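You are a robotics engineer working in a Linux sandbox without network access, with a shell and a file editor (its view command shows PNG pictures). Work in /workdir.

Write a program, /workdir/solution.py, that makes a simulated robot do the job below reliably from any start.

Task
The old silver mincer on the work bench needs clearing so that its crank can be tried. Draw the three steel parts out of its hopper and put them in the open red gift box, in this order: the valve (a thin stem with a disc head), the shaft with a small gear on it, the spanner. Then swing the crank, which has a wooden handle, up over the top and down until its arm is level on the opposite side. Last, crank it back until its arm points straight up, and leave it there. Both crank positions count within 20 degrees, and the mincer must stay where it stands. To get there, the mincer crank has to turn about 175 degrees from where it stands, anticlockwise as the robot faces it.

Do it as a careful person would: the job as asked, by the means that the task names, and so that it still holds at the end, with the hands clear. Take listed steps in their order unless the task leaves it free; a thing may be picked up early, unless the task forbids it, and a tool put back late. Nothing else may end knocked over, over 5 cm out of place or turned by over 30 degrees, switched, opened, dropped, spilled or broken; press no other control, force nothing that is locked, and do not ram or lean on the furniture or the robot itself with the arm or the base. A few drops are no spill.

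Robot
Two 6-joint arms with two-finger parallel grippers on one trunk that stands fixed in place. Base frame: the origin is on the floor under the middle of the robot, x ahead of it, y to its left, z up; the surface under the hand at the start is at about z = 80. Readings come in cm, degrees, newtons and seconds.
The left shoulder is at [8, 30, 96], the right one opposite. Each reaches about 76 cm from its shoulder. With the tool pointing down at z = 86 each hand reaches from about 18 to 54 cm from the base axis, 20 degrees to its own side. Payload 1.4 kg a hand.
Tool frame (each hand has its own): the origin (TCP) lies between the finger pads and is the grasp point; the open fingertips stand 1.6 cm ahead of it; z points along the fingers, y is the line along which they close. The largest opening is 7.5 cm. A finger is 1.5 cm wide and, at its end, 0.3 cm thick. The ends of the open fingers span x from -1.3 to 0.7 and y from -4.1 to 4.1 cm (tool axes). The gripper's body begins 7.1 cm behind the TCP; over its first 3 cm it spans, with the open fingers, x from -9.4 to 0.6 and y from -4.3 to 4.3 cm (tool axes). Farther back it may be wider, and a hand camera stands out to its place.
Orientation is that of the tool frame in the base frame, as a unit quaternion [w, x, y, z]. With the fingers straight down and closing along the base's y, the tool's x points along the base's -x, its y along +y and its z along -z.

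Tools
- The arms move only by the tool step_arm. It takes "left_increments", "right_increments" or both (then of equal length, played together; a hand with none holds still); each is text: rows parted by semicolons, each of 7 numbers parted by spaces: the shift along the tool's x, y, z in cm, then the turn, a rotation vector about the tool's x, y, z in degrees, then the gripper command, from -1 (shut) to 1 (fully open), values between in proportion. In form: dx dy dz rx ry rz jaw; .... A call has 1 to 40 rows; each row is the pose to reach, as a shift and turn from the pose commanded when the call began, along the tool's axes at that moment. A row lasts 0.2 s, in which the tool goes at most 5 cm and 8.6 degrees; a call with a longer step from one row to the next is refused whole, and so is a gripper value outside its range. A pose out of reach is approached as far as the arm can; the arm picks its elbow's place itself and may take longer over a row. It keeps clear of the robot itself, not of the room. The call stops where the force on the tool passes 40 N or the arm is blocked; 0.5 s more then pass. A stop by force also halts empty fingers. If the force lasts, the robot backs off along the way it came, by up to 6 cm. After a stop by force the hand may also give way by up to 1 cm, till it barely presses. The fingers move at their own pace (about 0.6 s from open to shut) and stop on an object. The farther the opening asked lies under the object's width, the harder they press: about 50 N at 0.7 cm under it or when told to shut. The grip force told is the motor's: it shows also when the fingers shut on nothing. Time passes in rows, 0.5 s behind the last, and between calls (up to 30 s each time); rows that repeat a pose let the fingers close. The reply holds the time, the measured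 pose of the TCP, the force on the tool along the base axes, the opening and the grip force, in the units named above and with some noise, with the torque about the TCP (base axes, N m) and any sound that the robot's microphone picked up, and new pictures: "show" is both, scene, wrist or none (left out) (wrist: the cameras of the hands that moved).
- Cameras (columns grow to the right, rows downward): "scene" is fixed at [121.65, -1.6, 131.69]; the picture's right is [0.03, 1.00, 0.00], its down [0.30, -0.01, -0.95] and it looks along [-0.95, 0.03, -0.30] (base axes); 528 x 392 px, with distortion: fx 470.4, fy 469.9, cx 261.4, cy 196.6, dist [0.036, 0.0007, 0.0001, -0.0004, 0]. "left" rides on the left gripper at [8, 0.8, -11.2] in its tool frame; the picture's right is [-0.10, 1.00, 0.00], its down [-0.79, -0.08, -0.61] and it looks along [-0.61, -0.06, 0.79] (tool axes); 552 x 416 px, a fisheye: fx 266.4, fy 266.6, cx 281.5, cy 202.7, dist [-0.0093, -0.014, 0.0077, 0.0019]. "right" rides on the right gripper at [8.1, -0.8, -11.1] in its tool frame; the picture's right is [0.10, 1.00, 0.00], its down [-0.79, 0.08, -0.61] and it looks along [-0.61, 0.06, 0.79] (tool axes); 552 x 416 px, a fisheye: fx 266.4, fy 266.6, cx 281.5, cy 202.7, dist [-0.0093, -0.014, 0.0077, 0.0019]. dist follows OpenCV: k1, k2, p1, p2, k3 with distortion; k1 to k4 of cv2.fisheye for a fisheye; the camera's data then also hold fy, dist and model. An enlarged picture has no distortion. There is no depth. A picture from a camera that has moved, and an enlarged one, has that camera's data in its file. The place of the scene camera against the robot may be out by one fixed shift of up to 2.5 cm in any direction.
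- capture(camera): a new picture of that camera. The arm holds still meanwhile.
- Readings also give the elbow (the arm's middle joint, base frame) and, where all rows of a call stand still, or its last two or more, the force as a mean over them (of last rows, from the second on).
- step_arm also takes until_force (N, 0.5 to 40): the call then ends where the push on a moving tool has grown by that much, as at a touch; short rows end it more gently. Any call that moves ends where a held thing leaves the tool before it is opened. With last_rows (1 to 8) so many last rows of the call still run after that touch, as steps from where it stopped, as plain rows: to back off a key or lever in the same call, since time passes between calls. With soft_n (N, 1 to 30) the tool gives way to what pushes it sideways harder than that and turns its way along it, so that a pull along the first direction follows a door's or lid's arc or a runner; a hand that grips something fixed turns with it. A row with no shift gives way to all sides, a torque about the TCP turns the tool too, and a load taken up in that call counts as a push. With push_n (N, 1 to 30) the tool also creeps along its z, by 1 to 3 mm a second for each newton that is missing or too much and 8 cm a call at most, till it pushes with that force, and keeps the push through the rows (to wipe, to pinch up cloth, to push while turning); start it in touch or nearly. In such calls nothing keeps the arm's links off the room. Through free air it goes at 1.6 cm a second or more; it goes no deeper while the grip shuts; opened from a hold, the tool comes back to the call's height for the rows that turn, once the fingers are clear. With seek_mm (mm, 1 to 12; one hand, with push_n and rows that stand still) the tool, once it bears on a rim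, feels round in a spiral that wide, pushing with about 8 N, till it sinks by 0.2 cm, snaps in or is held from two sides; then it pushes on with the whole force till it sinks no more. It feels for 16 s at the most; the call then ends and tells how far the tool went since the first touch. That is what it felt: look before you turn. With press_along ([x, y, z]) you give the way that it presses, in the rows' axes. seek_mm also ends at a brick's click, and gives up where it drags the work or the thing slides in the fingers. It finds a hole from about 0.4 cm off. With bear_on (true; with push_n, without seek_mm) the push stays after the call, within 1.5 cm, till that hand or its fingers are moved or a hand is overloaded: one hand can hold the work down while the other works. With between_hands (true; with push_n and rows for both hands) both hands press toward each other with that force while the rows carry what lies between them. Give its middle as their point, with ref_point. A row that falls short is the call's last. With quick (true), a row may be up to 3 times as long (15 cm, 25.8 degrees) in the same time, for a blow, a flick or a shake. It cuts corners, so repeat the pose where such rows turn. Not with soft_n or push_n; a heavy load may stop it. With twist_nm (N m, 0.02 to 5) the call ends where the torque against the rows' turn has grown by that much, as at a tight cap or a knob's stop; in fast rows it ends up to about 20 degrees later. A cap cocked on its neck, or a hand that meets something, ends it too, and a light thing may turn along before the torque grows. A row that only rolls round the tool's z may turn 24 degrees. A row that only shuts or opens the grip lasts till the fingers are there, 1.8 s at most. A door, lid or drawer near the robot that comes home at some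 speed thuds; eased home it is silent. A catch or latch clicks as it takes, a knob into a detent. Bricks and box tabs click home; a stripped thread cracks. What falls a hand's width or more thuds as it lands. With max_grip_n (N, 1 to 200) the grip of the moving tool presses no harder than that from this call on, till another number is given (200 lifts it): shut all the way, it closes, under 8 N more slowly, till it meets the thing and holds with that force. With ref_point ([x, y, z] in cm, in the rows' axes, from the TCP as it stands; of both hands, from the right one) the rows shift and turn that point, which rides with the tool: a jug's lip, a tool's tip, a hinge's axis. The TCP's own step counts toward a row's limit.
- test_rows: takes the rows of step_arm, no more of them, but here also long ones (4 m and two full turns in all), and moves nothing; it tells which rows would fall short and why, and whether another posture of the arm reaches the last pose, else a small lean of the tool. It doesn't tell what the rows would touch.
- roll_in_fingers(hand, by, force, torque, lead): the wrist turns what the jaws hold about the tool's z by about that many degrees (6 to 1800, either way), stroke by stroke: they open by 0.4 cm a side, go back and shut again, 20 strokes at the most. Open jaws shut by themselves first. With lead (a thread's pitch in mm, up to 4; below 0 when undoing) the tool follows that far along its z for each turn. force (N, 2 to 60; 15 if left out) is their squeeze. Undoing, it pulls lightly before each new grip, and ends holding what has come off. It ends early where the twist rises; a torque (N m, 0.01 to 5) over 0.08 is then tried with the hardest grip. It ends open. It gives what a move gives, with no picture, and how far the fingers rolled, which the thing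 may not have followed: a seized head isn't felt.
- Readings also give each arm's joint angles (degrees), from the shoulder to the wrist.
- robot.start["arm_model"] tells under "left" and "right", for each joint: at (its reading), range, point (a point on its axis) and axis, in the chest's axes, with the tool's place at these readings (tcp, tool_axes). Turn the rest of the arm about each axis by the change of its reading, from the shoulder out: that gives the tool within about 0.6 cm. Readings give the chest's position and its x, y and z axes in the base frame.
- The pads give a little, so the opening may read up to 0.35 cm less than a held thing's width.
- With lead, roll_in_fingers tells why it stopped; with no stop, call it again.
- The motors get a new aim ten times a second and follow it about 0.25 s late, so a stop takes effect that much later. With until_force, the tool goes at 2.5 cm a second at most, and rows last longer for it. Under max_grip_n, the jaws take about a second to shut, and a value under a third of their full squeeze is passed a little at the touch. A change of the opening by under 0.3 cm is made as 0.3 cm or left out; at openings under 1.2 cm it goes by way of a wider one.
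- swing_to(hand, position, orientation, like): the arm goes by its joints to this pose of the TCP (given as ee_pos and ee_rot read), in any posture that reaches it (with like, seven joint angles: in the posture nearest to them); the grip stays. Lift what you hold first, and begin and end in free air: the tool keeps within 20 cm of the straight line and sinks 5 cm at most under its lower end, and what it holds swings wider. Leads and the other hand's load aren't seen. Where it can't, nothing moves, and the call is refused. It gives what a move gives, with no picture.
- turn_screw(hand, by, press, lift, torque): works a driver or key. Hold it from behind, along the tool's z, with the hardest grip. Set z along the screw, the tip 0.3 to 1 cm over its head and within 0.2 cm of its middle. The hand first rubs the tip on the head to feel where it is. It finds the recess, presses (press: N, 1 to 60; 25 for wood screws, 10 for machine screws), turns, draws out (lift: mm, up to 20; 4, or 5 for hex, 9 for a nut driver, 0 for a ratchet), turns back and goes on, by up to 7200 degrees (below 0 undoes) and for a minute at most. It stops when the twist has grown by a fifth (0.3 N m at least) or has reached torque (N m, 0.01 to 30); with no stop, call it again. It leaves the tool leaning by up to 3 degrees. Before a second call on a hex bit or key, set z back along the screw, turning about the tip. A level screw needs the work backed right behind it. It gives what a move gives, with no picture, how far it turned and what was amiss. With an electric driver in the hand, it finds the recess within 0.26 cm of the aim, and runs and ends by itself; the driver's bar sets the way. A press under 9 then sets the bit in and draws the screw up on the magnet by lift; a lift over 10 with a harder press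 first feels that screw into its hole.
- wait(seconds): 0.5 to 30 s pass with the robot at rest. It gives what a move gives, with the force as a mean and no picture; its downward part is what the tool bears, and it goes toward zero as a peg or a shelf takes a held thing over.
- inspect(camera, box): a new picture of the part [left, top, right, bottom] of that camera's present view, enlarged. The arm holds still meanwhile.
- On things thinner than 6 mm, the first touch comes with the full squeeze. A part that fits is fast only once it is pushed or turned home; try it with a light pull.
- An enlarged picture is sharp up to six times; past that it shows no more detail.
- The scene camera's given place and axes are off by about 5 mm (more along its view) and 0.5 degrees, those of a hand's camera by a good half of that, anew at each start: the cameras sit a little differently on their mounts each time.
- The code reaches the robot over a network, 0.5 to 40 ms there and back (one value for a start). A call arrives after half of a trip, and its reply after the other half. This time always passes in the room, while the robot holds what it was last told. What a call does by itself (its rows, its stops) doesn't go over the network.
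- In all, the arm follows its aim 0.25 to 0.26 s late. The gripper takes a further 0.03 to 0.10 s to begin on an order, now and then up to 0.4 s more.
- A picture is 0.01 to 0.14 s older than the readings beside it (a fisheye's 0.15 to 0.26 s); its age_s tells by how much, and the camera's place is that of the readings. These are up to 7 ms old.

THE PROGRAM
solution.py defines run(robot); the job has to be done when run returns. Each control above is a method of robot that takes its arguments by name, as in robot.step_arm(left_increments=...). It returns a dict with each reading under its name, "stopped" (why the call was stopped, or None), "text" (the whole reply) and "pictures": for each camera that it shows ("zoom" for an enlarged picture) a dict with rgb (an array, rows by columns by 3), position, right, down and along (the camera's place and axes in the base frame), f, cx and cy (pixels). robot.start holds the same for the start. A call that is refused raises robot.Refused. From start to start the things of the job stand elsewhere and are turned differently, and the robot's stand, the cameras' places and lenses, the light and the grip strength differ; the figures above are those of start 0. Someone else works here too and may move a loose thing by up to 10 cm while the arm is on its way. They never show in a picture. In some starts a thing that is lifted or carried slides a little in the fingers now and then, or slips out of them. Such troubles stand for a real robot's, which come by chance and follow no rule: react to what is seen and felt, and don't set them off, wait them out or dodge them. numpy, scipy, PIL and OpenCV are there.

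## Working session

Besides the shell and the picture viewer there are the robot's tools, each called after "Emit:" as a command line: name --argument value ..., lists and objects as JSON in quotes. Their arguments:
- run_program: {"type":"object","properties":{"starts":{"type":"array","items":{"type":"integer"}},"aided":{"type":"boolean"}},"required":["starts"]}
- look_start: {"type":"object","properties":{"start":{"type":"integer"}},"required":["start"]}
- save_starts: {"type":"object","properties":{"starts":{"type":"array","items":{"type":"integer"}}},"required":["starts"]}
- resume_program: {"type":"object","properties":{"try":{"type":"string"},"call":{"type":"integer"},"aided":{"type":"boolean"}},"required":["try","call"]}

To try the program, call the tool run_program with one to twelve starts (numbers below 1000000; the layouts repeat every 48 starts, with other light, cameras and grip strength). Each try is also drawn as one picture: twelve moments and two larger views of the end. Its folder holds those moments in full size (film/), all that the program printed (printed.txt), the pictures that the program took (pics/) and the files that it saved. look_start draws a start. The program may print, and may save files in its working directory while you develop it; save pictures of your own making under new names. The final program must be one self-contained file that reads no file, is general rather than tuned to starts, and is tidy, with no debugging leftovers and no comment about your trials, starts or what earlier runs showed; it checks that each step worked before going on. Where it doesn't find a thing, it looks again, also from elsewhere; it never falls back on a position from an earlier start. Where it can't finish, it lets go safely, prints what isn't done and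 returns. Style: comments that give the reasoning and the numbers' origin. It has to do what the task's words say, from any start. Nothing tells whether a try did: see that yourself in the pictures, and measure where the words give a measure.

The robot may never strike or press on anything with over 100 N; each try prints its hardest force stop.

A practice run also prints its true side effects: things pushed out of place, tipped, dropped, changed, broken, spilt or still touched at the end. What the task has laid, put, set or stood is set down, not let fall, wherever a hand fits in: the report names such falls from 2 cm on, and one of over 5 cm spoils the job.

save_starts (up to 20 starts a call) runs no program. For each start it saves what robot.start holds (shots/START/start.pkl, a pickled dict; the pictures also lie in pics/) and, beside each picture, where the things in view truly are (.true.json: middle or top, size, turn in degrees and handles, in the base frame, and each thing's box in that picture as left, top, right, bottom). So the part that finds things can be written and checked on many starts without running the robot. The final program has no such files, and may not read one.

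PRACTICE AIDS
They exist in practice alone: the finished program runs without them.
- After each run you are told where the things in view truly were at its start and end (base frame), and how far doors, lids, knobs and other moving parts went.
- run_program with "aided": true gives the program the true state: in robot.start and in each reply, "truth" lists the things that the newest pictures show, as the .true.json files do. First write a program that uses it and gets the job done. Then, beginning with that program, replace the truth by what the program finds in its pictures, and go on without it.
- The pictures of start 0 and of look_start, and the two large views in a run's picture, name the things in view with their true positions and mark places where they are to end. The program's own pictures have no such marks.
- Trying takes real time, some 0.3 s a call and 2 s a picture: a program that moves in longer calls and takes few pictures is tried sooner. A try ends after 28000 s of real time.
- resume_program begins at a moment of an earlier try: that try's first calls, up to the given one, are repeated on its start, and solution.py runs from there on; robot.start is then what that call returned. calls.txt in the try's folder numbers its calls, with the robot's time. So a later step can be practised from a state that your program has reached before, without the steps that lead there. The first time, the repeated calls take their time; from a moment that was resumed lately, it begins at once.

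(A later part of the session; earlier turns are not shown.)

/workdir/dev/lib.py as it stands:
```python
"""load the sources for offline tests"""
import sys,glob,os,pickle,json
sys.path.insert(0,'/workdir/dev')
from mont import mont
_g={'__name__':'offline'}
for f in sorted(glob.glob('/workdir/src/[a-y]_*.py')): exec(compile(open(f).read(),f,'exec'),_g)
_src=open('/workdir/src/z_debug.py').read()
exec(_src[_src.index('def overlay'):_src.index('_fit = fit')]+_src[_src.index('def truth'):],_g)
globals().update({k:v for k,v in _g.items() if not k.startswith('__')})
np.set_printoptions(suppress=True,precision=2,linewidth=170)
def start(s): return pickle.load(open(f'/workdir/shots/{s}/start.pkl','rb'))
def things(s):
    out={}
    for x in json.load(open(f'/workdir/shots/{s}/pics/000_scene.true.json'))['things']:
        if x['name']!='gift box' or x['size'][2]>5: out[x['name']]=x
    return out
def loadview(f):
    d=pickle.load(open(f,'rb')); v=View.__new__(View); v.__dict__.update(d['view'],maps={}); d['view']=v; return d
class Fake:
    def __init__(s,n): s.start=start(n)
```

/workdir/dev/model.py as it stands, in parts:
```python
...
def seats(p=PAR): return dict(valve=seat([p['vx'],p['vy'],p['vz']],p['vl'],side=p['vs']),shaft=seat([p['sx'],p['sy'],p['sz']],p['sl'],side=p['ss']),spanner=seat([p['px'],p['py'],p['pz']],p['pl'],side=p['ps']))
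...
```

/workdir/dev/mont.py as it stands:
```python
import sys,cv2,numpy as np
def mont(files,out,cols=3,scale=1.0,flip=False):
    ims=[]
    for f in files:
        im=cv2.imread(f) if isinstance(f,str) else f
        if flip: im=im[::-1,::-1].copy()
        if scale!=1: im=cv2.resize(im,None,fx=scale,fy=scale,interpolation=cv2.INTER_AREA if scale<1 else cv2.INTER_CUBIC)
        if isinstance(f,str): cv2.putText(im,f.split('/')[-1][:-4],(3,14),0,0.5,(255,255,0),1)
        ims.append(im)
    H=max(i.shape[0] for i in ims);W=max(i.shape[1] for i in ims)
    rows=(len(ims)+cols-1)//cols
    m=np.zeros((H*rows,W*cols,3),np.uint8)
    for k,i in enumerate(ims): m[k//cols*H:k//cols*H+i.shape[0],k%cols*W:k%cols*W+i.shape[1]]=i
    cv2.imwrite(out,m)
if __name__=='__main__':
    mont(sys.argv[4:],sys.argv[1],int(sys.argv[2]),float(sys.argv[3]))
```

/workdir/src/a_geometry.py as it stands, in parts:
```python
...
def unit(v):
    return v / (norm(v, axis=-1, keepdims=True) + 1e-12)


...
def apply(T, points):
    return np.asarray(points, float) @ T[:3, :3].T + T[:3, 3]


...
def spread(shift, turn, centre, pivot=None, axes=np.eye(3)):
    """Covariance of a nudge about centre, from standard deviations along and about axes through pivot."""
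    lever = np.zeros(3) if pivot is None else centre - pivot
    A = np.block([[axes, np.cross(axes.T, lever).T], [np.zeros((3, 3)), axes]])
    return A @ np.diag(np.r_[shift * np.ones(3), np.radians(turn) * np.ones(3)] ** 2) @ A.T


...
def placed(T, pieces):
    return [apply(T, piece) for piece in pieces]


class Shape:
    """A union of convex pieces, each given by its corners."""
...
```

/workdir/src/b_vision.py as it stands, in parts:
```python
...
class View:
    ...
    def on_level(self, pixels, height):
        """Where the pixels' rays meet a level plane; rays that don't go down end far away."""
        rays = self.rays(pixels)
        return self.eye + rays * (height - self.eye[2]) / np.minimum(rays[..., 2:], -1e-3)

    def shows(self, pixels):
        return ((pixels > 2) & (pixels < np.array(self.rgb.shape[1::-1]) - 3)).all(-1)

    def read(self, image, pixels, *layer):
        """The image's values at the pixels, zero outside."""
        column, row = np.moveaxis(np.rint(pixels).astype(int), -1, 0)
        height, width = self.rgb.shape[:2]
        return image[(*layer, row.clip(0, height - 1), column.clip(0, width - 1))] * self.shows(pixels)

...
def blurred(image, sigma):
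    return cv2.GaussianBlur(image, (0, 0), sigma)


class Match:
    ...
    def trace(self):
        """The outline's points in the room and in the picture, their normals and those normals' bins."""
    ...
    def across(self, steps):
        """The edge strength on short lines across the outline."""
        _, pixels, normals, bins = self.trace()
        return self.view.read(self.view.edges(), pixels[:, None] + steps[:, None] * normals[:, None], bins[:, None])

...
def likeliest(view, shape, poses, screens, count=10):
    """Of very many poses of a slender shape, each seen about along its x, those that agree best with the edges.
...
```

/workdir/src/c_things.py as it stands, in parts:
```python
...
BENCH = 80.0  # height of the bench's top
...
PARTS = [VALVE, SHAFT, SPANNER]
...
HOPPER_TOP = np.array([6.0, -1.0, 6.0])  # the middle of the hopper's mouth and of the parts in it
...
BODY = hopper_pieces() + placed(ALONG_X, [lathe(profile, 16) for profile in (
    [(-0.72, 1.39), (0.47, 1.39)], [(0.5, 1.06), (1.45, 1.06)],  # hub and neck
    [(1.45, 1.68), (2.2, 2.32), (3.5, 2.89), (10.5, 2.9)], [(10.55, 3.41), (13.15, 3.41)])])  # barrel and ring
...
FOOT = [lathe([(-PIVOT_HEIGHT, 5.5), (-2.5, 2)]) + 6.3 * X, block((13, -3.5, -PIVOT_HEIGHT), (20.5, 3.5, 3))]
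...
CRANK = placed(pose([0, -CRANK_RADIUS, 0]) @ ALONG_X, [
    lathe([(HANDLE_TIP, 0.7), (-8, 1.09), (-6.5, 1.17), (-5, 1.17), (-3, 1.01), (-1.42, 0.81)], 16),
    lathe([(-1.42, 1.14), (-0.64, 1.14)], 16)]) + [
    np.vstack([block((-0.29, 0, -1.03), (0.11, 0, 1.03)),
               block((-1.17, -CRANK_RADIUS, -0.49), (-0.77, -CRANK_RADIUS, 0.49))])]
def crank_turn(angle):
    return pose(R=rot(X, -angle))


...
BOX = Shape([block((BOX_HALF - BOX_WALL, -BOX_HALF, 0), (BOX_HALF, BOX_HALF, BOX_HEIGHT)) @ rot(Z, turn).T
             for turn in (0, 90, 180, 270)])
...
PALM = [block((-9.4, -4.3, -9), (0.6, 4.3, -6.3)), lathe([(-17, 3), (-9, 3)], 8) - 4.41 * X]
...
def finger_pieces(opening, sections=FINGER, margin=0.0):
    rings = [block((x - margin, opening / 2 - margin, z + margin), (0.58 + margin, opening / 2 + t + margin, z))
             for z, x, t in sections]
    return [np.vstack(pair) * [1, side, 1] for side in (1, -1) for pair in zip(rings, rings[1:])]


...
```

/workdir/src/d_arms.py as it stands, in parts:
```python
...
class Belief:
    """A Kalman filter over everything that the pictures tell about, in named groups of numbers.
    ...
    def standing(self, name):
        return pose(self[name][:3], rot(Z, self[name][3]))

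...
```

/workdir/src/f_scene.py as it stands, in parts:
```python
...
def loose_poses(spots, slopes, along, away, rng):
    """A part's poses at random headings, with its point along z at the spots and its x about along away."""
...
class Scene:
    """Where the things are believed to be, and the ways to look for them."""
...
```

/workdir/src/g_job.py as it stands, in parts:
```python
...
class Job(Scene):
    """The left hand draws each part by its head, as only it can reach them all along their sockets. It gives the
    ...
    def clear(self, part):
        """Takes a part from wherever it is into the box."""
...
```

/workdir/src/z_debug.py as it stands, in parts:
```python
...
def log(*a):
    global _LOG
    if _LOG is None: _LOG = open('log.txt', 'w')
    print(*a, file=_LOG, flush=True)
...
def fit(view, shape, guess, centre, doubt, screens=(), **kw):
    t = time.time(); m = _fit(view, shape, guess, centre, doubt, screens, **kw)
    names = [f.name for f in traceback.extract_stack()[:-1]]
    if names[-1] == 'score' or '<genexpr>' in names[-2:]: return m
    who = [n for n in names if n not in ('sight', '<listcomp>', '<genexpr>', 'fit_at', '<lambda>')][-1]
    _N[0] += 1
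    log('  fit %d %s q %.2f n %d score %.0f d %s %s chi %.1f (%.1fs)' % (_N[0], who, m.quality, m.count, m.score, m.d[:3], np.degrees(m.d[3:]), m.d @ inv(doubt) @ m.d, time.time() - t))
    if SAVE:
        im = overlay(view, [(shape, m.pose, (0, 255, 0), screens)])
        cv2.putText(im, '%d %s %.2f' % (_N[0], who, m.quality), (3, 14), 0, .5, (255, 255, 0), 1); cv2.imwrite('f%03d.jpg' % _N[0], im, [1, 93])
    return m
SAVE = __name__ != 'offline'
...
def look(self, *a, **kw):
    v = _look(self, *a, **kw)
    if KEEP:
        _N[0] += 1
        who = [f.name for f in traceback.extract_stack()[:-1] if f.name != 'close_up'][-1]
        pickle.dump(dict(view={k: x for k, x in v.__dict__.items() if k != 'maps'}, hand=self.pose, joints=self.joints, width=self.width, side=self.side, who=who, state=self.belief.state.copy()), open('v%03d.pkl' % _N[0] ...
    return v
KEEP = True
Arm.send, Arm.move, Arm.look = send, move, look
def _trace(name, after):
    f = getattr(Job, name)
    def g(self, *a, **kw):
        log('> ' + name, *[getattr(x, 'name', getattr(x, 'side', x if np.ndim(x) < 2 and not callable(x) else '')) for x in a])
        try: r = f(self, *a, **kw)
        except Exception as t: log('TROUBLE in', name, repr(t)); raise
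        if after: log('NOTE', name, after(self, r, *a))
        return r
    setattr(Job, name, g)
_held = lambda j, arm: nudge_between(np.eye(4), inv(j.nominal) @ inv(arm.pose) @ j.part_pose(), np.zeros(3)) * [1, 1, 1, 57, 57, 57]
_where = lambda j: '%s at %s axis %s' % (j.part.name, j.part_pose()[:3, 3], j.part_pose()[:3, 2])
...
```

Emit:
run_program --starts '[0,2029,55,1022]' --aided true

```text
start 0: the program ran to its end; ended at 100 s after 67 calls; force stops 0; side effects: pinion shaft on the floor; spanner on the floor; picture: runs/021_start0/film.png
truly, at the start (base frame, cm): engine valve middle [63.3, 10.3, 97.8], turned 65.0 degrees; gift box middle [53.9, -15.6, 84.8], turned -53.0 degrees; pinion shaft middle [59.8, 6.8, 98.0], turned 65.0 degrees; old spanner middle [62.0, 10.2, 97.5], turned 65.0 degrees; mincer crank middle [52.6, -1.6, 91.9], turned to -56.8 degrees (shut 0.0, open 360.0); strap drawer middle [55.7, -25.0, 66.9], slid to 0.0 (shut 0.0, open 32.0); tag drawer middle [55.7, 25.5, 66.9], slid to 0.0 (shut 0.0, open 32.0); ribbon bracelet middle [67.5, 34.0, 81.1], turned -90.0 degrees; mincer ornament middle [65.8, 9.9, 87.8], turned 90.0 degrees; leather key fob middle [70.0, -20.9, 80.3], turned -90.0 degrees; brown fob key ring middle [70.0, -16.8, 80.3], turned to -0.1 degrees (shut -120.0, open 120.0); mincer ring nut middle [67.3, 10.1, 90.7], turned to 0.0 degrees (shut 0.0, open 120.0); sponge middle [70.0, 50.0, 81.6]; care card middle [68.5, -7.2, 80.1], turned -90.0 degrees; ribbon bracelet middle [77.5, -30.0, 81.2], turned -90.0 degrees; leather key fob middle [76.5, -20.9, 80.3], turned -90.0 degrees
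truly, at the end (base frame, cm): engine valve middle [54.7, 44.9, 81.0], turned 89.0 degrees; gift box middle [53.9, -15.6, 84.8], turned -53.0 degrees; pinion shaft middle [56.9, 34.4, 1.2], turned 66.0 degrees; old spanner middle [36.7, 61.1, 0.2], turned -175.0 degrees; mincer crank middle [52.6, -1.6, 91.8], turned to -57.2 degrees (shut 0.0, open 360.0); mincer ornament middle [65.8, 9.9, 87.8], turned 90.0 degrees; mincer ring nut middle [67.3, 10.1, 90.7], turned to 0.0 degrees (shut 0.0, open 120.0); ribbon bracelet middle [67.5, 34.0, 81.1], turned -90.0 degrees; tag drawer middle [55.7, 25.5, 66.9], slid to 0.0 (shut 0.0, open 32.0); corded bracelet middle [70.0, -39.0, 80.8], turned -90.0 degrees; leather key fob middle [70.0, -20.9, 80.3], turned -90.0 degrees; strap drawer middle [55.7, -25.0, 66.9], slid to 0.0 (shut 0.0, open 32.0)
truly, parts that move: mincer crank turns from 0 (shut) to 360 (open) degrees: -56.8 at the start, -57.2 to -56.8 on the way, -57.2 at the end; strap drawer slides from 0 (shut) to 320 (open) mm: 0 at the start, 0 to 0 on the way, 0 at the end; tag drawer slides from 0 (shut) to 320 (open) mm: 0 at the start, 0 to 0 on the way, 0 at the end; brown fob key ring turns from -120 (shut) to 120 (open) degrees: -0.1 at the start, -0.1 to -0.1 on the way, -0.1 at the end; mincer ring nut turns from 0 (shut) to 120 (open) degrees: 0 at the start, 0 to 0 on the way, 0 at the end; cash box key turns from 0 (shut) to 90 (open) degrees: -0 at the start, -0 to -0 on the way, -0 at the end

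start 2029: the program ran to its end; ended at 105 s after 67 calls; force stops 0; side effects: none; picture: runs/021_start2029/film.png
truly, at the start (base frame, cm): engine valve middle [63.3, 5.3, 97.8], turned 65.0 degrees; gift box middle [52.7, -40.4, 84.8], turned -59.0 degrees; pinion shaft middle [59.8, 1.8, 98.0], turned 65.0 degrees; old spanner middle [62.0, 5.2, 97.5], turned 65.0 degrees; mincer crank middle [52.6, -6.6, 91.9], turned to -56.8 degrees (shut 0.0, open 360.0); strap drawer middle [55.7, -30.0, 66.9], slid to 0.0 (shut 0.0, open 32.0); tag drawer middle [55.7, 20.5, 66.9], slid to 0.0 (shut 0.0, open 32.0); ribbon bracelet middle [67.5, 29.0, 81.1], turned -90.0 degrees; leather key fob middle [70.0, -25.9, 80.3], turned -90.0 degrees; brown fob key ring middle [70.0, -21.8, 80.3], turned to -0.1 degrees (shut -120.0, open 120.0); mincer ornament middle [65.8, 4.9, 87.8], turned 90.0 degrees; corded bracelet middle [70.0, -44.0, 80.8], turned -90.0 degrees; sponge middle [70.0, 45.0, 81.6]; care card middle [68.5, -12.2, 80.1], turned -90.0 degrees; mincer ring nut middle [67.3, 5.1, 90.7], turned to 0.0 degrees (shut 0.0, open 120.0); leather key fob middle [76.5, -25.9, 80.3], turned -90.0 degrees
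truly, at the end (base frame, cm): engine valve middle [60.3, 44.1, 81.0], turned 87.0 degrees; gift box middle [52.7, -40.4, 84.8], turned -59.0 degrees; pinion shaft middle [44.7, 43.3, 81.2], turned 95.0 degrees; old spanner middle [48.4, 52.5, 80.2], turned 40.0 degrees; mincer crank middle [52.6, -6.6, 91.8], turned to -57.3 degrees (shut 0.0, open 360.0); mincer ornament middle [65.8, 4.9, 87.8], turned 90.0 degrees; mincer ring nut middle [67.3, 5.1, 90.7], turned to 0.0 degrees (shut 0.0, open 120.0); ribbon bracelet middle [67.5, 29.0, 81.1], turned -90.0 degrees; leather key fob middle [70.0, -25.9, 80.3], turned -90.0 degrees; tag drawer middle [55.7, 20.5, 66.9], slid to 0.0 (shut 0.0, open 32.0); corded bracelet middle [70.0, -44.0, 80.8], turned -90.0 degrees; care card middle [68.5, -12.2, 80.1], turned -90.0 degrees; strap drawer middle [55.7, -30.0, 66.9], slid to 0.0 (shut 0.0, open 32.0)
truly, parts that move: mincer crank turns from 0 (shut) to 360 (open) degrees: -56.8 at the start, -57.3 to -56.8 on the way, -57.3 at the end; strap drawer slides from 0 (shut) to 320 (open) mm: 0 at the start, 0 to 0 on the way, 0 at the end; tag drawer slides from 0 (shut) to 320 (open) mm: 0 at the start, 0 to 0 on the way, 0 at the end; brown fob key ring turns from -120 (shut) to 120 (open) degrees: -0.1 at the start, -0.1 to -0.1 on the way, -0.1 at the end; mincer ring nut turns from 0 (shut) to 120 (open) degrees: 0 at the start, 0 to 0 on the way, 0 at the end; cash box key turns from 0 (shut) to 90 (open) degrees: -0 at the start, -0 to -0 on the way, -0 at the end

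start 55: the program ran to its end; ended at 105 s after 68 calls; force stops 0; side effects: pinion shaft on the floor; engine valve on the floor; spanner on the floor; spanner was dropped, not set down; pinion shaft was dropped, not set down; engine valve was dropped, not set down; picture: runs/021_start55/film.png
truly, at the start (base frame, cm): engine valve middle [68.3, 0.3, 97.8], turned 65.0 degrees; gift box middle [66.6, -37.0, 84.8], turned 175.0 degrees; pinion shaft middle [64.8, -3.2, 98.0], turned 65.0 degrees; old spanner middle [67.0, 0.2, 97.5], turned 65.0 degrees; mincer crank middle [57.6, -11.6, 91.9], turned to -56.8 degrees (shut 0.0, open 360.0); strap drawer middle [60.7, -35.0, 66.9], slid to 0.0 (shut 0.0, open 32.0); tag drawer middle [60.7, 15.5, 66.9], slid to 0.0 (shut 0.0, open 32.0); ribbon bracelet middle [72.5, 24.0, 81.1], turned -90.0 degrees; leather key fob middle [75.0, -30.9, 80.3], turned -90.0 degrees; brown fob key ring middle [75.0, -26.8, 80.3], turned to -0.1 degrees (shut -120.0, open 120.0); care card middle [73.5, -17.2, 80.1], turned -90.0 degrees; sponge middle [75.0, 40.0, 81.6]; mincer ornament middle [70.8, -0.1, 87.8], turned 90.0 degrees; corded bracelet middle [75.0, -49.0, 80.8], turned -90.0 degrees; leather key fob middle [81.5, -30.9, 80.3], turned -90.0 degrees; mincer ring nut middle [72.3, 0.1, 90.7], turned to 0.0 degrees (shut 0.0, open 120.0)
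truly, at the end (base frame, cm): engine valve middle [6.3, 45.4, 1.0], turned -88.0 degrees; gift box middle [66.6, -37.0, 84.8], turned 175.0 degrees; pinion shaft middle [4.3, 47.3, 1.2], turned 74.0 degrees; old spanner middle [33.2, 43.3, 0.2], turned -77.0 degrees; mincer crank middle [57.6, -11.6, 91.8], turned to -57.2 degrees (shut 0.0, open 360.0); mincer ornament middle [70.8, -0.1, 87.8], turned 90.0 degrees; mincer ring nut middle [72.3, 0.1, 90.7], turned to 0.0 degrees (shut 0.0, open 120.0); ribbon bracelet middle [72.5, 24.0, 81.1], turned -90.0 degrees; tag drawer middle [60.7, 15.5, 66.9], slid to 0.0 (shut 0.0, open 32.0); leather key fob middle [75.0, -30.9, 80.3], turned -90.0 degrees
truly, parts that move: mincer crank turns from 0 (shut) to 360 (open) degrees: -56.8 at the start, -57.2 to -56.8 on the way, -57.2 at the end; strap drawer slides from 0 (shut) to 320 (open) mm: 0 at the start, 0 to 0 on the way, 0 at the end; tag drawer slides from 0 (shut) to 320 (open) mm: 0 at the start, 0 to 0 on the way, 0 at the end; brown fob key ring turns from -120 (shut) to 120 (open) degrees: -0.1 at the start, -0.1 to -0.1 on the way, -0.1 at the end; mincer ring nut turns from 0 (shut) to 120 (open) degrees: 0 at the start, 0 to 0 on the way, 0 at the end; brown fob rivet slides from 0 (shut) to 3 (open) mm: 0 at the start, 0 to 0 on the way, 0 at the end

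start 1022: the program ran to its end; ended at 108 s after 74 calls; force stops 0; side effects: engine valve on the floor; picture: runs/021_start1022/film.png
truly, at the start (base frame, cm): engine valve middle [63.3, 5.3, 97.8], turned 65.0 degrees; gift box middle [58.1, -31.2, 84.8], turned 13.0 degrees; pinion shaft middle [59.8, 1.8, 98.0], turned 65.0 degrees; old spanner middle [62.0, 5.2, 97.5], turned 65.0 degrees; mincer crank middle [52.6, -6.6, 91.9], turned to -56.8 degrees (shut 0.0, open 360.0); strap drawer middle [55.7, -30.0, 66.9], slid to 0.0 (shut 0.0, open 32.0); tag drawer middle [55.7, 20.5, 66.9], slid to 0.0 (shut 0.0, open 32.0); ribbon bracelet middle [67.5, 29.0, 81.1], turned -90.0 degrees; leather key fob middle [70.0, -25.9, 80.3], turned -90.0 degrees; brown fob key ring middle [70.0, -21.8, 80.3], turned to -0.1 degrees (shut -120.0, open 120.0); sponge middle [70.0, 45.0, 81.6]; mincer ornament middle [65.8, 4.9, 87.8], turned 90.0 degrees; care card middle [68.5, -12.2, 80.1], turned -90.0 degrees; mincer ring nut middle [67.3, 5.1, 90.7], turned to 0.0 degrees (shut 0.0, open 120.0); leather key fob middle [76.5, -25.9, 80.3], turned -90.0 degrees; ribbon bracelet middle [77.5, -35.0, 81.2], turned -90.0 degrees
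truly, at the end (base frame, cm): engine valve middle [33.6, 38.2, 1.0], turned -106.0 degrees; gift box middle [58.1, -31.2, 84.8], turned 13.0 degrees; pinion shaft middle [38.9, 47.0, 81.2], turned 70.0 degrees; old spanner middle [47.0, 43.7, 80.2], turned -85.0 degrees; mincer crank middle [52.6, -6.6, 91.8], turned to -57.3 degrees (shut 0.0, open 360.0); mincer ornament middle [65.8, 4.9, 87.8], turned 90.0 degrees; mincer ring nut middle [67.3, 5.1, 90.7], turned to 0.0 degrees (shut 0.0, open 120.0); ribbon bracelet middle [67.5, 29.0, 81.1], turned -90.0 degrees; leather key fob middle [70.0, -25.9, 80.3], turned -90.0 degrees; tag drawer middle [55.7, 20.5, 66.9], slid to 0.0 (shut 0.0, open 32.0); corded bracelet middle [70.0, -44.0, 80.8], turned -90.0 degrees; care card middle [68.5, -12.2, 80.1], turned -90.0 degrees; strap drawer middle [55.7, -30.0, 66.9], slid to 0.0 (shut 0.0, open 32.0)
truly, parts that move: mincer crank turns from 0 (shut) to 360 (open) degrees: -56.8 at the start, -57.3 to -56.8 on the way, -57.3 at the end; strap drawer slides from 0 (shut) to 320 (open) mm: 0 at the start, 0 to 0 on the way, 0 at the end; tag drawer slides from 0 (shut) to 320 (open) mm: 0 at the start, 0 to 0 on the way, 0 at the end; brown fob key ring turns from -120 (shut) to 120 (open) degrees: -0.1 at the start, -0.1 to -0.1 on the way, -0.1 at the end; mincer ring nut turns from 0 (shut) to 120 (open) degrees: 0 at the start, 0 to 0 on the way, 0 at the end; brown fob rivet slides from 0 (shut) to 3 (open) mm: 0 at the start, 0 to 0 on the way, 0 at the end; cash box key turns from 0 (shut) to 90 (open) degrees: -0 at the start, -0 to -0 on the way, -0 at the end
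```

```bash
cd /workdir && for r in runs/021*; do echo $r; grep -E "^(PULL|HELD|FAIL|MINCER|STOP|HEARD)" $r/log.txt | cut -c1-130; done
```

```text
runs/021_start0
PULL valve f2 p [-2.61  0.05  0.12] r [ 0.  -1.9  0.5] F [ 3.2 -0.1  1.2]
PULL valve f2 p [-5.55 -0.2   0.19] r [ 0.3 -2.9  0.8] F [2.8 1.5 3.9]
HELD valve [-0.32  0.01 -0.18 -0.03  4.73  0.12]
HEARD ['heard: thud']
PULL shaft f2 p [-2.05 -0.06  0.  ] r [ 0.1 -1.2 -0.3] F [ 3.8 -1.1 -1.7]
PULL shaft f2 p [-4.93  0.02  0.24] r [ 0.2 -2.4 -0.4] F [3.7 0.2 1.3]
HELD shaft [-0.05  0.01 -0.24 -0.08 -1.03 -0.26]
HEARD ['heard: thud, thud']
HEARD ['heard: thud']
PULL spanner f2 p [-2.37  0.05  0.17] r [-0.2 -1.7  0.2] F [ 4.8  0.6 -0.9]
PULL spanner f2 p [-5.79 -0.36  0.2 ] r [ 0.5 -3.5  0.5] F [ 3.8 -0.8 -4.2]
HELD spanner [-0.13 -0.    0.06 -0.04  2.46 -0.6 ]
HEARD ['heard: thud']
HEARD ['heard: thud']
MINCER [55.64  9.65 90.8  -0.31]
runs/021_start1022
PULL valve f2 p [-0.79  0.19 -0.03] r [-0.5  0.7  0.3] F [5.5 1.4 0.1]
PULL valve f2 p [-3.67 -0.21  0.06] r [ 0.3 -2.3  0.8] F [ 2.2  0.4 -0.4]
PULL valve f3 p [-8.21 -0.48 -0.04] r [ 0.6 -5.2  1.5] F [ 2.9  1.1 -0.1]
HELD valve [-0.25  0.   -0.08  0.13  2.32 -0.98]
PULL shaft f2 p [-2.29  0.12  0.2 ] r [-0.  -1.7 -0.6] F [ 5.3 -0.5 -1.3]
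PULL shaft f2 p [-4.88  0.09  0.23] r [ 0.4 -2.  -0.6] F [ 3.5  0.2 -0.1]
HELD shaft [-0.19  0.01 -0.01 -0.1   1.86 -0.22]
HEARD ['heard: thud']
PULL spanner f2 p [-2.62  0.22 -0.03] r [-0.2 -1.5  0.3] F [ 3.4  0.9 -1.8]
PULL spanner f2 p [-6.09  0.01  0.24] r [-0.2 -3.2  0.5] F [ 2.8 -0.6 -0.3]
HELD spanner [-0.02 -0.    0.05  0.17 -0.24 -1.32]
MINCER [54.63  5.58 90.75 -0.08]
runs/021_start2029
PULL valve f2 p [-1.73  0.12  0.07] r [ 0.1 -0.6  0.4] F [ 3.7  0.5 -0.5]
PULL valve f2 p [-4.84 -0.15  0.1 ] r [ 0.4 -3.   0.7] F [3.5 0.4 0.9]
HELD valve [-0.22  0.   -0.08 -0.01  3.59 -0.16]
HEARD ['heard: thud']
PULL shaft f2 p [-2.43 -0.04  0.09] r [ 0.2 -1.4 -0.6] F [ 3.6 -0.6 -6.3]
PULL shaft f2 p [-5.26  0.05  0.19] r [-0.1 -2.4 -0.7] F [ 3.9 -0.7  4.3]
HELD shaft [-0.1   0.01 -0.07 -0.14 -2.41 -0.52]
PULL spanner f2 p [-2.23  0.19  0.19] r [-0.4 -1.3  0.1] F [ 4.4  0.8 -1.5]
PULL spanner f2 p [-5.81 -0.14  0.26] r [ 0.1 -3.5  0.1] F [ 3.2 -0.1  1.6]
HELD spanner [-0.25 -0.    0.01  0.12  1.47 -0.47]
MINCER [54.22  5.78 90.72  0.27]
runs/021_start55
PULL valve f2 p [-1.37  0.26 -0.03] r [-0.3  0.   0.2] F [ 3.6  0.7 -1.2]
PULL valve f2 p [-4.77 -0.2   0.01] r [ 0.3 -2.8  0.4] F [ 2.4  1.4 -2.2]
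HELD valve [-0.25 -0.01  0.41 -0.11 -5.17 -1.65]
HEARD ['heard: thud']
PULL shaft f2 p [-2.39 -0.08  0.15] r [-0.1 -1.4 -0.3] F [ 3.2 -0.6  6. ]
PULL shaft f2 p [-5.12  0.04  0.09] r [-0.2 -2.  -0.4] F [ 2.8 -1.9  0.2]
HELD shaft [-0.28  0.01 -0.34 -0.02 -3.21 -0.69]
HEARD ['heard: thud, thud']
HEARD ['heard: thud']
PULL spanner f2 p [-2.79  0.13  0.07] r [-0.1 -2.1 -0.1] F [3.3 0.9 1. ]
PULL spanner f2 p [-6.28 -0.18  0.11] r [ 0.5 -3.4  0. ] F [3.  0.1 0.7]
HELD spanner [-0.02 -0.    0.   -0.1   1.58  0.49]
HEARD ['heard: thud']
HEARD ['heard: thud']
MINCER [59.25  0.99 90.89  0.64]
```

```bash
cd /workdir && cat dev/fs.py; for r in 017_start0 017_start2029 017_start55; do echo $r; grep -E "search_part|see_loose|^> search" runs/$r/log.txt | cut -c1-48 | awk '/^>/{printf "\n%s ", $2" "$3" "$4" "$5" "$6; next}{printf "| #%s %s q%s n%s ", $2,$3,$5,$7}'; echo; done
```

```text
import sys,glob; sys.path.insert(0,'/workdir/dev')
from mont import mont
import cv2,pickle
run=glob.glob('/workdir/runs/%s*'%sys.argv[1])[0]; cols=int(sys.argv[2]); sc=float(sys.argv[3]); ims=[]
def get(n):
    import os; f=f"{run}/f{n:03d}.jpg"; im=cv2.imread(f) if os.path.exists(f) else None
    if im is None:
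        try: d=pickle.load(open(f'{run}/v{n:03d}.pkl','rb'))
        except FileNotFoundError: return None
        im=d['view']['rgb'][::-1,::-1,::-1].copy(); cv2.putText(im,'v%d %s %s'%(n,d['side'],d['who']),(3,14),0,.5,(255,255,0),1)
    return im
for a in sys.argv[4:]:
    if '-' in a:
        lo,hi=map(int,a.split('-')); ims+=[cv2.imread(f) for f in sorted(glob.glob(run+'/f*.jpg')) if lo<=int(f[-7:-4])<=hi]
    else: ims.append(get(int(a)))
mont([i for i in ims if i is not None],'/workdir/dev/m.png',cols,sc)
017_start0

search_hopper valve    | #41 search_part q0.51 n166 | #43 see_loose q0.55 n161 | #45 see_loose q0.38 n231 
search_hopper valve    | #56 search_part q0.30 n155 
search_bench left [61.63 6. 80. | #59 search_part q0.30 n200 
search_bench left [61.63 24. 80. | #62 search_part q0.33 n216 
search_bench right [61.63 6. 80. | #65 search_part q0.21 n194 
search_bench left [43.63 6. 80. | #68 search_part q0.36 n233 
search_bench left [43.63 24. 80. | #71 search_part q0.35 n188 
search_bench right [61.63 24. 80. | #74 search_part q0.26 n219 
search_bench right [ 61.63 -12. | #77 search_part q0.29 n213 
search_bench right [43.63 6. 80. | #80 search_part q0.21 n228 
search_bench left [61.63 42. 80. | #83 search_part q0.28 n227 
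search_bench right [43.63 24. 80. | #86 search_part q0.18 n238 
search_box_for valve    
search_floor valve    | #89 search_part q0.38 n180 
search_bench right [ 43.63 -12. | #92 search_part q0.32 n195 
search_bench left [43.63 42. 80. | #95 search_part q0.48 n176 | #97 see_loose q0.42 n181 | #99 see_loose q0.35 n192 
search_bench left [43.79 42. 80. | #110 search_part q0.47 n177 | #112 see_loose q0.43 n175 | #114 see_loose q0.35 n190 
search_bench left [43.89 42. 80. | #125 search_part q0.37 n174 
search_bench right [43.89 42. 80. | #128 search_part q0.33 n201 
search_bench left [61.89 42. 80. | #131 search_part q0.29 n223 
search_bench left [43.89 24. 80. | #134 search_part q0.42 n171 | #136 see_loose q0.43 n180 | #138 see_loose q0.41 n196 
017_start2029

search_bench left [60.17 6. 80. | #44 search_part q0.28 n196 
search_hopper valve    | #47 search_part q0.37 n177 
search_bench right [60.17 6. 80. | #50 search_part q0.20 n168 
search_bench left [60.17 24. 80. | #53 search_part q0.24 n223 
search_bench right [ 60.17 -12. | #56 search_part q0.36 n223 
search_bench left [42.17 6. 80. | #59 search_part q0.31 n197 
search_bench left [42.17 24. 80. | #62 search_part q0.29 n224 
search_bench right [ 42.17 -12. | #65 search_part q0.34 n209 
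search_bench right [60.17 24. 80. | #68 search_part q0.33 n212 
search_bench left [ 60.17 -12. | #71 search_part q0.18 n201 
search_box_for valve    
search_floor valve    | #74 search_part q0.42 n146 | #82 see_loose q0.46 n171 
search_floor shaft    | #105 search_part q0.41 n197 
017_start55
| #35 see_loose q0.56 n207 
search_floor valve    | #60 search_part q0.62 n77 
search_hopper shaft    | #88 search_part q0.24 n214 
search_bench left [66.12 6. 80. | #91 search_part q0.55 n197 | #93 see_loose q0.29 n177 
search_bench left [48.12 6. 80. | #104 search_part q0.59 n215 | #106 see_loose q0.30 n175 
search_bench left [48.13 6. 80. | #117 search_part q0.23 n250 
search_bench left [66.13 6. 80. | #120 search_part q0.36 n187 
search_bench left [48.13 24. 80. | #123 search_part q0.60 n226 | #125 see_loose q0.29 n176 
search_bench left [48.19 6. 80. | #136 search_part q0.24 n229 
search_bench left [48.19 24. 80. | #139 search_part q0.60 n221 | #141 see_loose q0.31 n175 | #143 see_loose q0.34 n186 
search_floor shaft    | #159 search_part q0.31 n63 | #195 see_loose q0.66 n182 
search_floor spanner    | #218 search_part q0.47 n67 
```

```bash
cd /workdir && python dev/fs.py 017_start55 4 0.62 91 93 139 141 143 60 159 218 && cp dev/m.png dev/m1.png && python dev/fs.py 017_start0 4 0.62 41 45 56 89 95 134 68 62 && cp dev/m.png dev/m2.png && python dev/fs.py 017_start2029 4 0.62 47 74 105 56
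```

```text
(no output)
```

View /workdir/dev/m1.png

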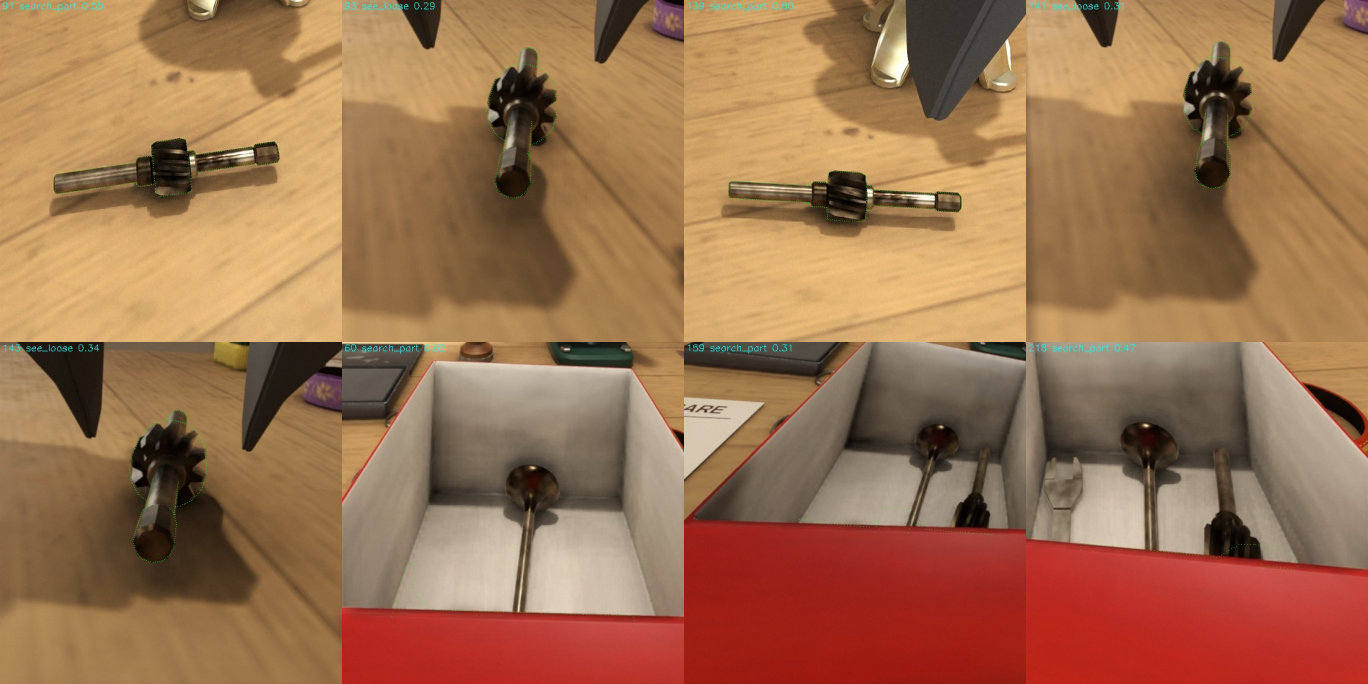

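View /workdir/dev/m2.png

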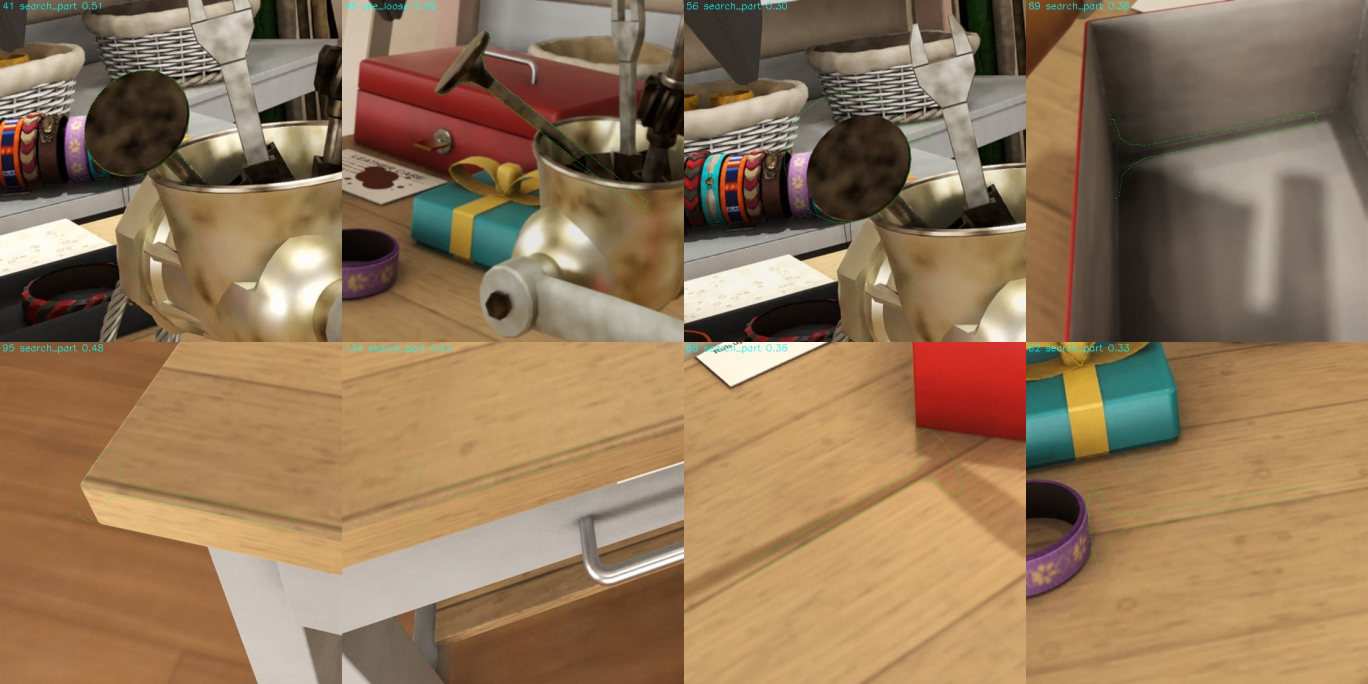

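View /workdir/dev/m.png

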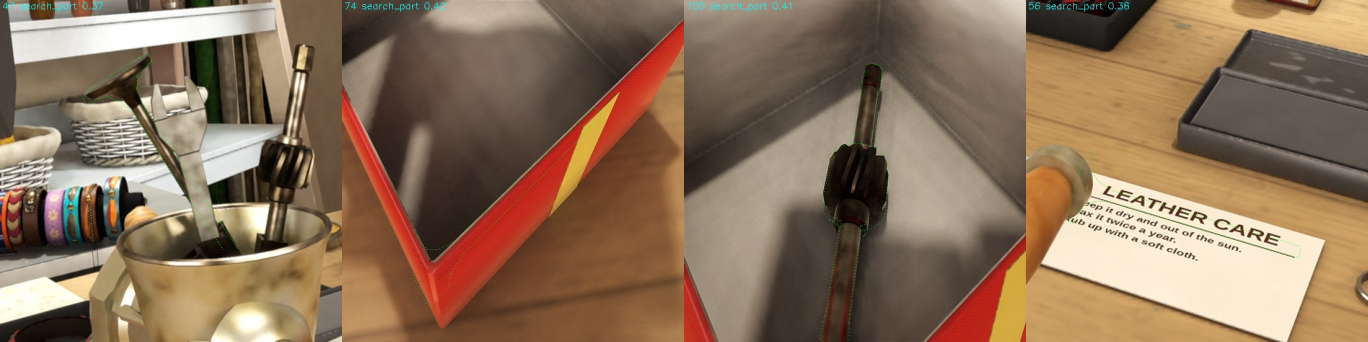

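```bash
cd /workdir && python - <<'E'
p='src/z_debug.py'; s=open(p).read()
s=s.replace("""    if SAVE:
        im =""","""    if SAVE and who in ('search_part', 'see_loose'): pickle.dump(dict(pose=m.pose, points=m.points, along=m.along, q=m.quality, who=who), open('m%03d.pkl' % _N[0], 'wb'))
    if SAVE:
        im =""")
s=s.replace("who=who, state=self.belief.state.copy())","who=who, state=self.belief.state.copy(), truth=_TRUTH.copy(), job=_JOB and dict(seats={p.name: T for p, T in _JOB[0].seats.items()}, part=_JOB[0].part and _JOB[0].part.name))")
s=s.replace("KEEP = True\n","""KEEP = True
_TRUTH, _JOB = {}, []
_init = Job.__init__
def _job_init(self, robot):
    for n in ('capture', 'inspect'):
        def g(_f=getattr(robot, n), **kw):
            r = _f(**kw); _TRUTH.clear(); _TRUTH.update({x['name']: x for x in r.get('truth', []) if x['name'] in ('engine valve', 'pinion shaft', 'old spanner')}); return r
        try: setattr(robot, n, g)
        except Exception: pass
    _init(self, robot); _JOB.append(self)
Job.__init__ = _job_init
""")
open(p,'w').write(s)
E
cat > dev/c1.py <<'E'
from lib import *
import re
P={p.name:p for p in PARTS}
def feats(m):
    pts,pix,nrm,bins=m.trace(); v=m.view
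    img=blurred(np.log(v.rgb.astype(np.float32)+25),1.2)
    k=0.13*v.focal[0]/norm(pts.mean(0)-v.eye)
    a,b=(np.stack([v.read(img[...,c],pix+s*k*nrm) for c in range(3)],1) for s in (1,-1))
    ok=v.shows(pix+k*nrm)&v.shows(pix-k*nrm)
    c=np.abs(a-b).max(1)*ok
    e=m.across(np.array([-1.,0,1])).max(1)
    wide=norm(m.points[:,:2],axis=1)>0.7
    f=lambda x:'%.2f/%.2f'%(x[wide].mean() if wide.any() else -1,x[~wide].mean() if (~wide).any() else -1)
    return 'n %d/%d k %.1f e %s c.15 %s c.25 %s soft %s ec %s'%(wide.sum(),(~wide).sum(),k,f(e),f(c>.15),f(c>.25),f(np.minimum(c/.4,1)),f(e*np.minimum(c/.3,1)))
if __name__=='__main__':
  for run in sorted(glob.glob('/workdir/runs/017*')):
    j=Scene(Fake(0)) if 0 else None
    part=None
    for l in open(run+'/log.txt'):
        m=re.match(r'> search_\w+ .*(valve|shaft|spanner)',l)
        if m: part=P[m[1]]; kind=l.split()[1]
        m=re.match(r'  fit (\d+) search_part q ([\d.]+)',l)
        if m:
            n=int(m[1]); d=loadview(run+'/v%03d.pkl'%(n-1)); v=d['view']
            B=Belief(); B.state=d['state']; M=B.standing('mincer'); box=B.standing('box')
            screens=[(Shape(finger_pieces(d['width'],margin=.12)+PALM),d['hand']),(Shape(BODY+FOOT+placed(crank_turn(B['crank'][0]),CRANK)),M),(BOX,box)]
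            # the close-up is centred on the candidate: search it again
            rng=np.random.default_rng(0); c=np.array(v.rgb.shape[1::-1])/2
            if 'hopper' in kind:
                tails=apply(M,rng.normal(HOPPER_TOP-[0,-.5,3.5],[1.8,2.2,1.2],(30000,3)))
                poses=loose_poses(tails,rng.uniform(10,90,len(tails)),-5.3,unit(tails[0]-v.eye),rng); sh,tu=(1,1,1),(8,8,8)
            else:
                h=BENCH+part.rests_at+(1 if 'floor' in kind else 0)
                poses=loose_poses(v.on_level(c,h)+np.c_[rng.uniform(-2.5,2.5,(5000,2)),np.zeros(5000)],part.slope,0,-Z,rng); sh,tu=(.8,.8,.1),(1.5,1.5,5)
            best=max((fit(v,part.shape,T,T[:3,3],spread(sh,tu,T[:3,3]),screens,draws=600,finalists=3) for T in likeliest(v,part.shape,poses,screens,6)),key=lambda m:m.score)
            print(run[-8:],n,kind[7:],part.name,m[2],'%.2f'%best.quality,feats(best),flush=True)
E
cd dev && time python c1.py
```

```text
7_start0 41 hopper valve 0.51 0.51 n 127/37 k 6.3 e 0.56/0.35 c.15 1.00/0.84 c.25 0.94/0.78 soft 0.96/0.84 ec 0.55/0.35
7_start0 56 hopper valve 0.30 0.57 n 126/37 k 6.3 e 0.61/0.42 c.15 1.00/0.89 c.25 0.93/0.78 soft 0.94/0.84 ec 0.59/0.41
7_start0 59 bench valve 0.30 0.30 n 63/140 k 3.9 e 0.08/0.40 c.15 0.08/0.56 c.25 0.00/0.03 soft 0.12/0.37 ec 0.03/0.24
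7_start0 62 bench valve 0.33 0.33 n 55/162 k 4.1 e 0.20/0.37 c.15 0.38/0.30 c.25 0.27/0.00 soft 0.36/0.22 ec 0.15/0.16
7_start0 65 bench valve 0.21 0.41 n 11/133 k 3.9 e 0.05/0.44 c.15 0.27/0.65 c.25 0.18/0.30 soft 0.32/0.47 ec 0.04/0.34
7_start0 68 bench valve 0.36 0.35 n 61/176 k 4.4 e 0.15/0.42 c.15 0.38/0.65 c.25 0.20/0.38 soft 0.32/0.51 ec 0.12/0.35
7_start0 71 bench valve 0.35 0.41 n 46/149 k 3.7 e 0.06/0.51 c.15 0.11/0.46 c.25 0.02/0.45 soft 0.12/0.50 ec 0.04/0.37
7_start0 74 bench valve 0.26 0.28 n 77/155 k 4.6 e 0.07/0.39 c.15 0.00/0.32 c.25 0.00/0.00 soft 0.05/0.24 ec 0.01/0.19
7_start0 77 bench valve 0.29 0.36 n 30/153 k 4.1 e 0.37/0.36 c.15 0.80/0.54 c.25 0.77/0.49 soft 0.81/0.56 ec 0.35/0.30
7_start0 80 bench valve 0.21 0.29 n 75/143 k 4.4 e 0.02/0.44 c.15 0.00/0.43 c.25 0.00/0.00 soft 0.05/0.26 ec 0.00/0.22
7_start0 83 bench valve 0.28 0.31 n 51/171 k 4.2 e 0.02/0.40 c.15 0.00/0.89 c.25 0.00/0.85 soft 0.07/0.81 ec 0.00/0.39
7_start0 86 bench valve 0.18 0.30 n 68/174 k 4.5 e 0.06/0.39 c.15 0.00/0.43 c.25 0.00/0.03 soft 0.06/0.25 ec 0.01/0.22
7_start0 89 floor valve 0.38 0.38 n 37/145 k 3.8 e 0.32/0.39 c.15 0.59/0.46 c.25 0.49/0.46 soft 0.53/0.50 ec 0.28/0.33
7_start0 92 bench valve 0.32 0.37 n 48/143 k 3.6 e 0.02/0.48 c.15 0.12/0.71 c.25 0.10/0.02 soft 0.13/0.41 ec 0.01/0.28
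7_start0 95 bench valve 0.48 0.49 n 45/131 k 3.3 e 0.18/0.59 c.15 0.24/0.67 c.25 0.20/0.02 soft 0.23/0.38 ec 0.15/0.32
7_start0 110 bench valve 0.47 0.46 n 47/132 k 3.3 e 0.15/0.57 c.15 0.23/0.63 c.25 0.19/0.02 soft 0.22/0.38 ec 0.13/0.32
7_start0 125 bench valve 0.37 0.38 n 42/133 k 3.3 e 0.05/0.47 c.15 0.05/0.32 c.25 0.05/0.01 soft 0.08/0.27 ec 0.04/0.20
7_start0 128 bench valve 0.33 0.32 n 67/130 k 4.1 e 0.12/0.43 c.15 0.15/0.38 c.25 0.09/0.00 soft 0.17/0.24 ec 0.06/0.20
7_start0 131 bench valve 0.29 0.29 n 68/158 k 4.3 e 0.08/0.38 c.15 0.28/0.96 c.25 0.22/0.78 soft 0.32/0.83 ec 0.05/0.38
7_start0 134 bench valve 0.42 0.42 n 40/131 k 3.3 e 0.06/0.53 c.15 0.07/0.33 c.25 0.07/0.00 soft 0.11/0.29 ec 0.05/0.23
tart2029 44 bench valve 0.28 0.30 n 56/156 k 4.0 e 0.03/0.40 c.15 0.00/0.52 c.25 0.00/0.12 soft 0.04/0.36 ec 0.00/0.25
tart2029 47 hopper valve 0.37 0.30 n 58/176 k 4.5 e 0.44/0.25 c.15 0.40/0.72 c.25 0.34/0.65 soft 0.42/0.69 ec 0.25/0.25
tart2029 50 bench valve 0.20 0.26 n 0/123 k 3.9 e -1.00/0.26 c.15 -1.00/0.03 c.25 -1.00/0.00 soft -1.00/0.16 ec -1.00/0.10
tart2029 53 bench valve 0.24 0.28 n 66/157 k 4.2 e 0.03/0.39 c.15 0.00/0.17 c.25 0.00/0.00 soft 0.05/0.21 ec 0.00/0.15
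tart2029 56 bench valve 0.36 0.34 n 50/165 k 4.1 e 0.13/0.38 c.15 0.20/0.44 c.25 0.18/0.43 soft 0.23/0.52 ec 0.12/0.34
tart2029 59 bench valve 0.31 0.38 n 49/147 k 3.8 e 0.01/0.40 c.15 0.00/0.46 c.25 0.00/0.02 soft 0.02/0.25 ec 0.00/0.22
tart2029 62 bench valve 0.29 0.29 n 55/170 k 4.2 e 0.05/0.37 c.15 0.13/0.28 c.25 0.00/0.00 soft 0.14/0.21 ec 0.03/0.17
tart2029 65 bench valve 0.34 0.34 n 50/157 k 3.9 e 0.06/0.43 c.15 0.10/0.18 c.25 0.10/0.00 soft 0.14/0.25 ec 0.05/0.17
tart2029 68 bench valve 0.33 0.29 n 54/118 k 4.4 e 0.06/0.40 c.15 0.00/0.31 c.25 0.00/0.00 soft 0.09/0.23 ec 0.01/0.18
tart2029 71 bench valve 0.18 0.30 n 0/148 k 4.4 e -1.00/0.30 c.15 -1.00/0.12 c.25 -1.00/0.00 soft -1.00/0.19 ec -1.00/0.12
tart2029 74 floor valve 0.42 0.41 n 49/127 k 3.7 e 0.17/0.47 c.15 0.35/0.54 c.25 0.00/0.54 soft 0.21/0.57 ec 0.11/0.37
tart2029 105 floor shaft 0.41 0.46 n 63/146 k 4.5 e 0.29/0.45 c.15 0.94/0.75 c.25 0.83/0.64 soft 0.89/0.68 ec 0.28/0.40
_start55 60 floor valve 0.62 0.36 n 33/102 k 2.6 e 0.31/0.38 c.15 0.39/0.49 c.25 0.21/0.38 soft 0.35/0.48 ec 0.22/0.27
_start55 88 hopper shaft 0.24 0.27 n 72/210 k 5.2 e 0.32/0.25 c.15 0.74/0.58 c.25 0.72/0.53 soft 0.77/0.59 ec 0.27/0.24
_start55 91 bench shaft 0.55 0.57 n 46/146 k 3.5 e 0.42/0.61 c.15 0.91/0.97 c.25 0.78/0.92 soft 0.83/0.94 ec 0.39/0.61
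_start55 104 bench shaft 0.59 0.60 n 52/163 k 3.9 e 0.42/0.66 c.15 0.87/0.99 c.25 0.81/0.96 soft 0.83/0.95 ec 0.38/0.65
_start55 117 bench shaft 0.23 0.25 n 67/160 k 4.7 e 0.04/0.33 c.15 0.00/0.66 c.25 0.00/0.30 soft 0.06/0.48 ec 0.00/0.24
_start55 120 bench shaft 0.36 0.56 n 55/144 k 3.5 e 0.45/0.60 c.15 0.95/0.97 c.25 0.78/0.92 soft 0.85/0.92 ec 0.43/0.59
_start55 123 bench shaft 0.60 0.60 n 56/170 k 4.0 e 0.50/0.63 c.15 0.95/0.99 c.25 0.84/0.94 soft 0.89/0.92 ec 0.48/0.62
_start55 136 bench shaft 0.24 0.25 n 65/152 k 4.5 e 0.06/0.34 c.15 0.00/0.62 c.25 0.00/0.38 soft 0.05/0.52 ec 0.00/0.29
_start55 139 bench shaft 0.60 0.60 n 54/167 k 4.1 e 0.48/0.64 c.15 0.96/0.98 c.25 0.83/0.90 soft 0.86/0.90 ec 0.46/0.62
_start55 159 floor shaft 0.31 0.45 n 18/45 k 2.4 e 0.16/0.57 c.15 0.28/0.82 c.25 0.28/0.80 soft 0.30/0.81 ec 0.14/0.57
_start55 218 floor spanner 0.47 0.46 n 19/50 k 2.9 e 0.04/0.62 c.15 0.42/0.94 c.25 0.21/0.94 soft 0.35/0.95 ec 0.04/0.62
real	1m0.318s
user	1m8.289s
sys	0m0.292s
```

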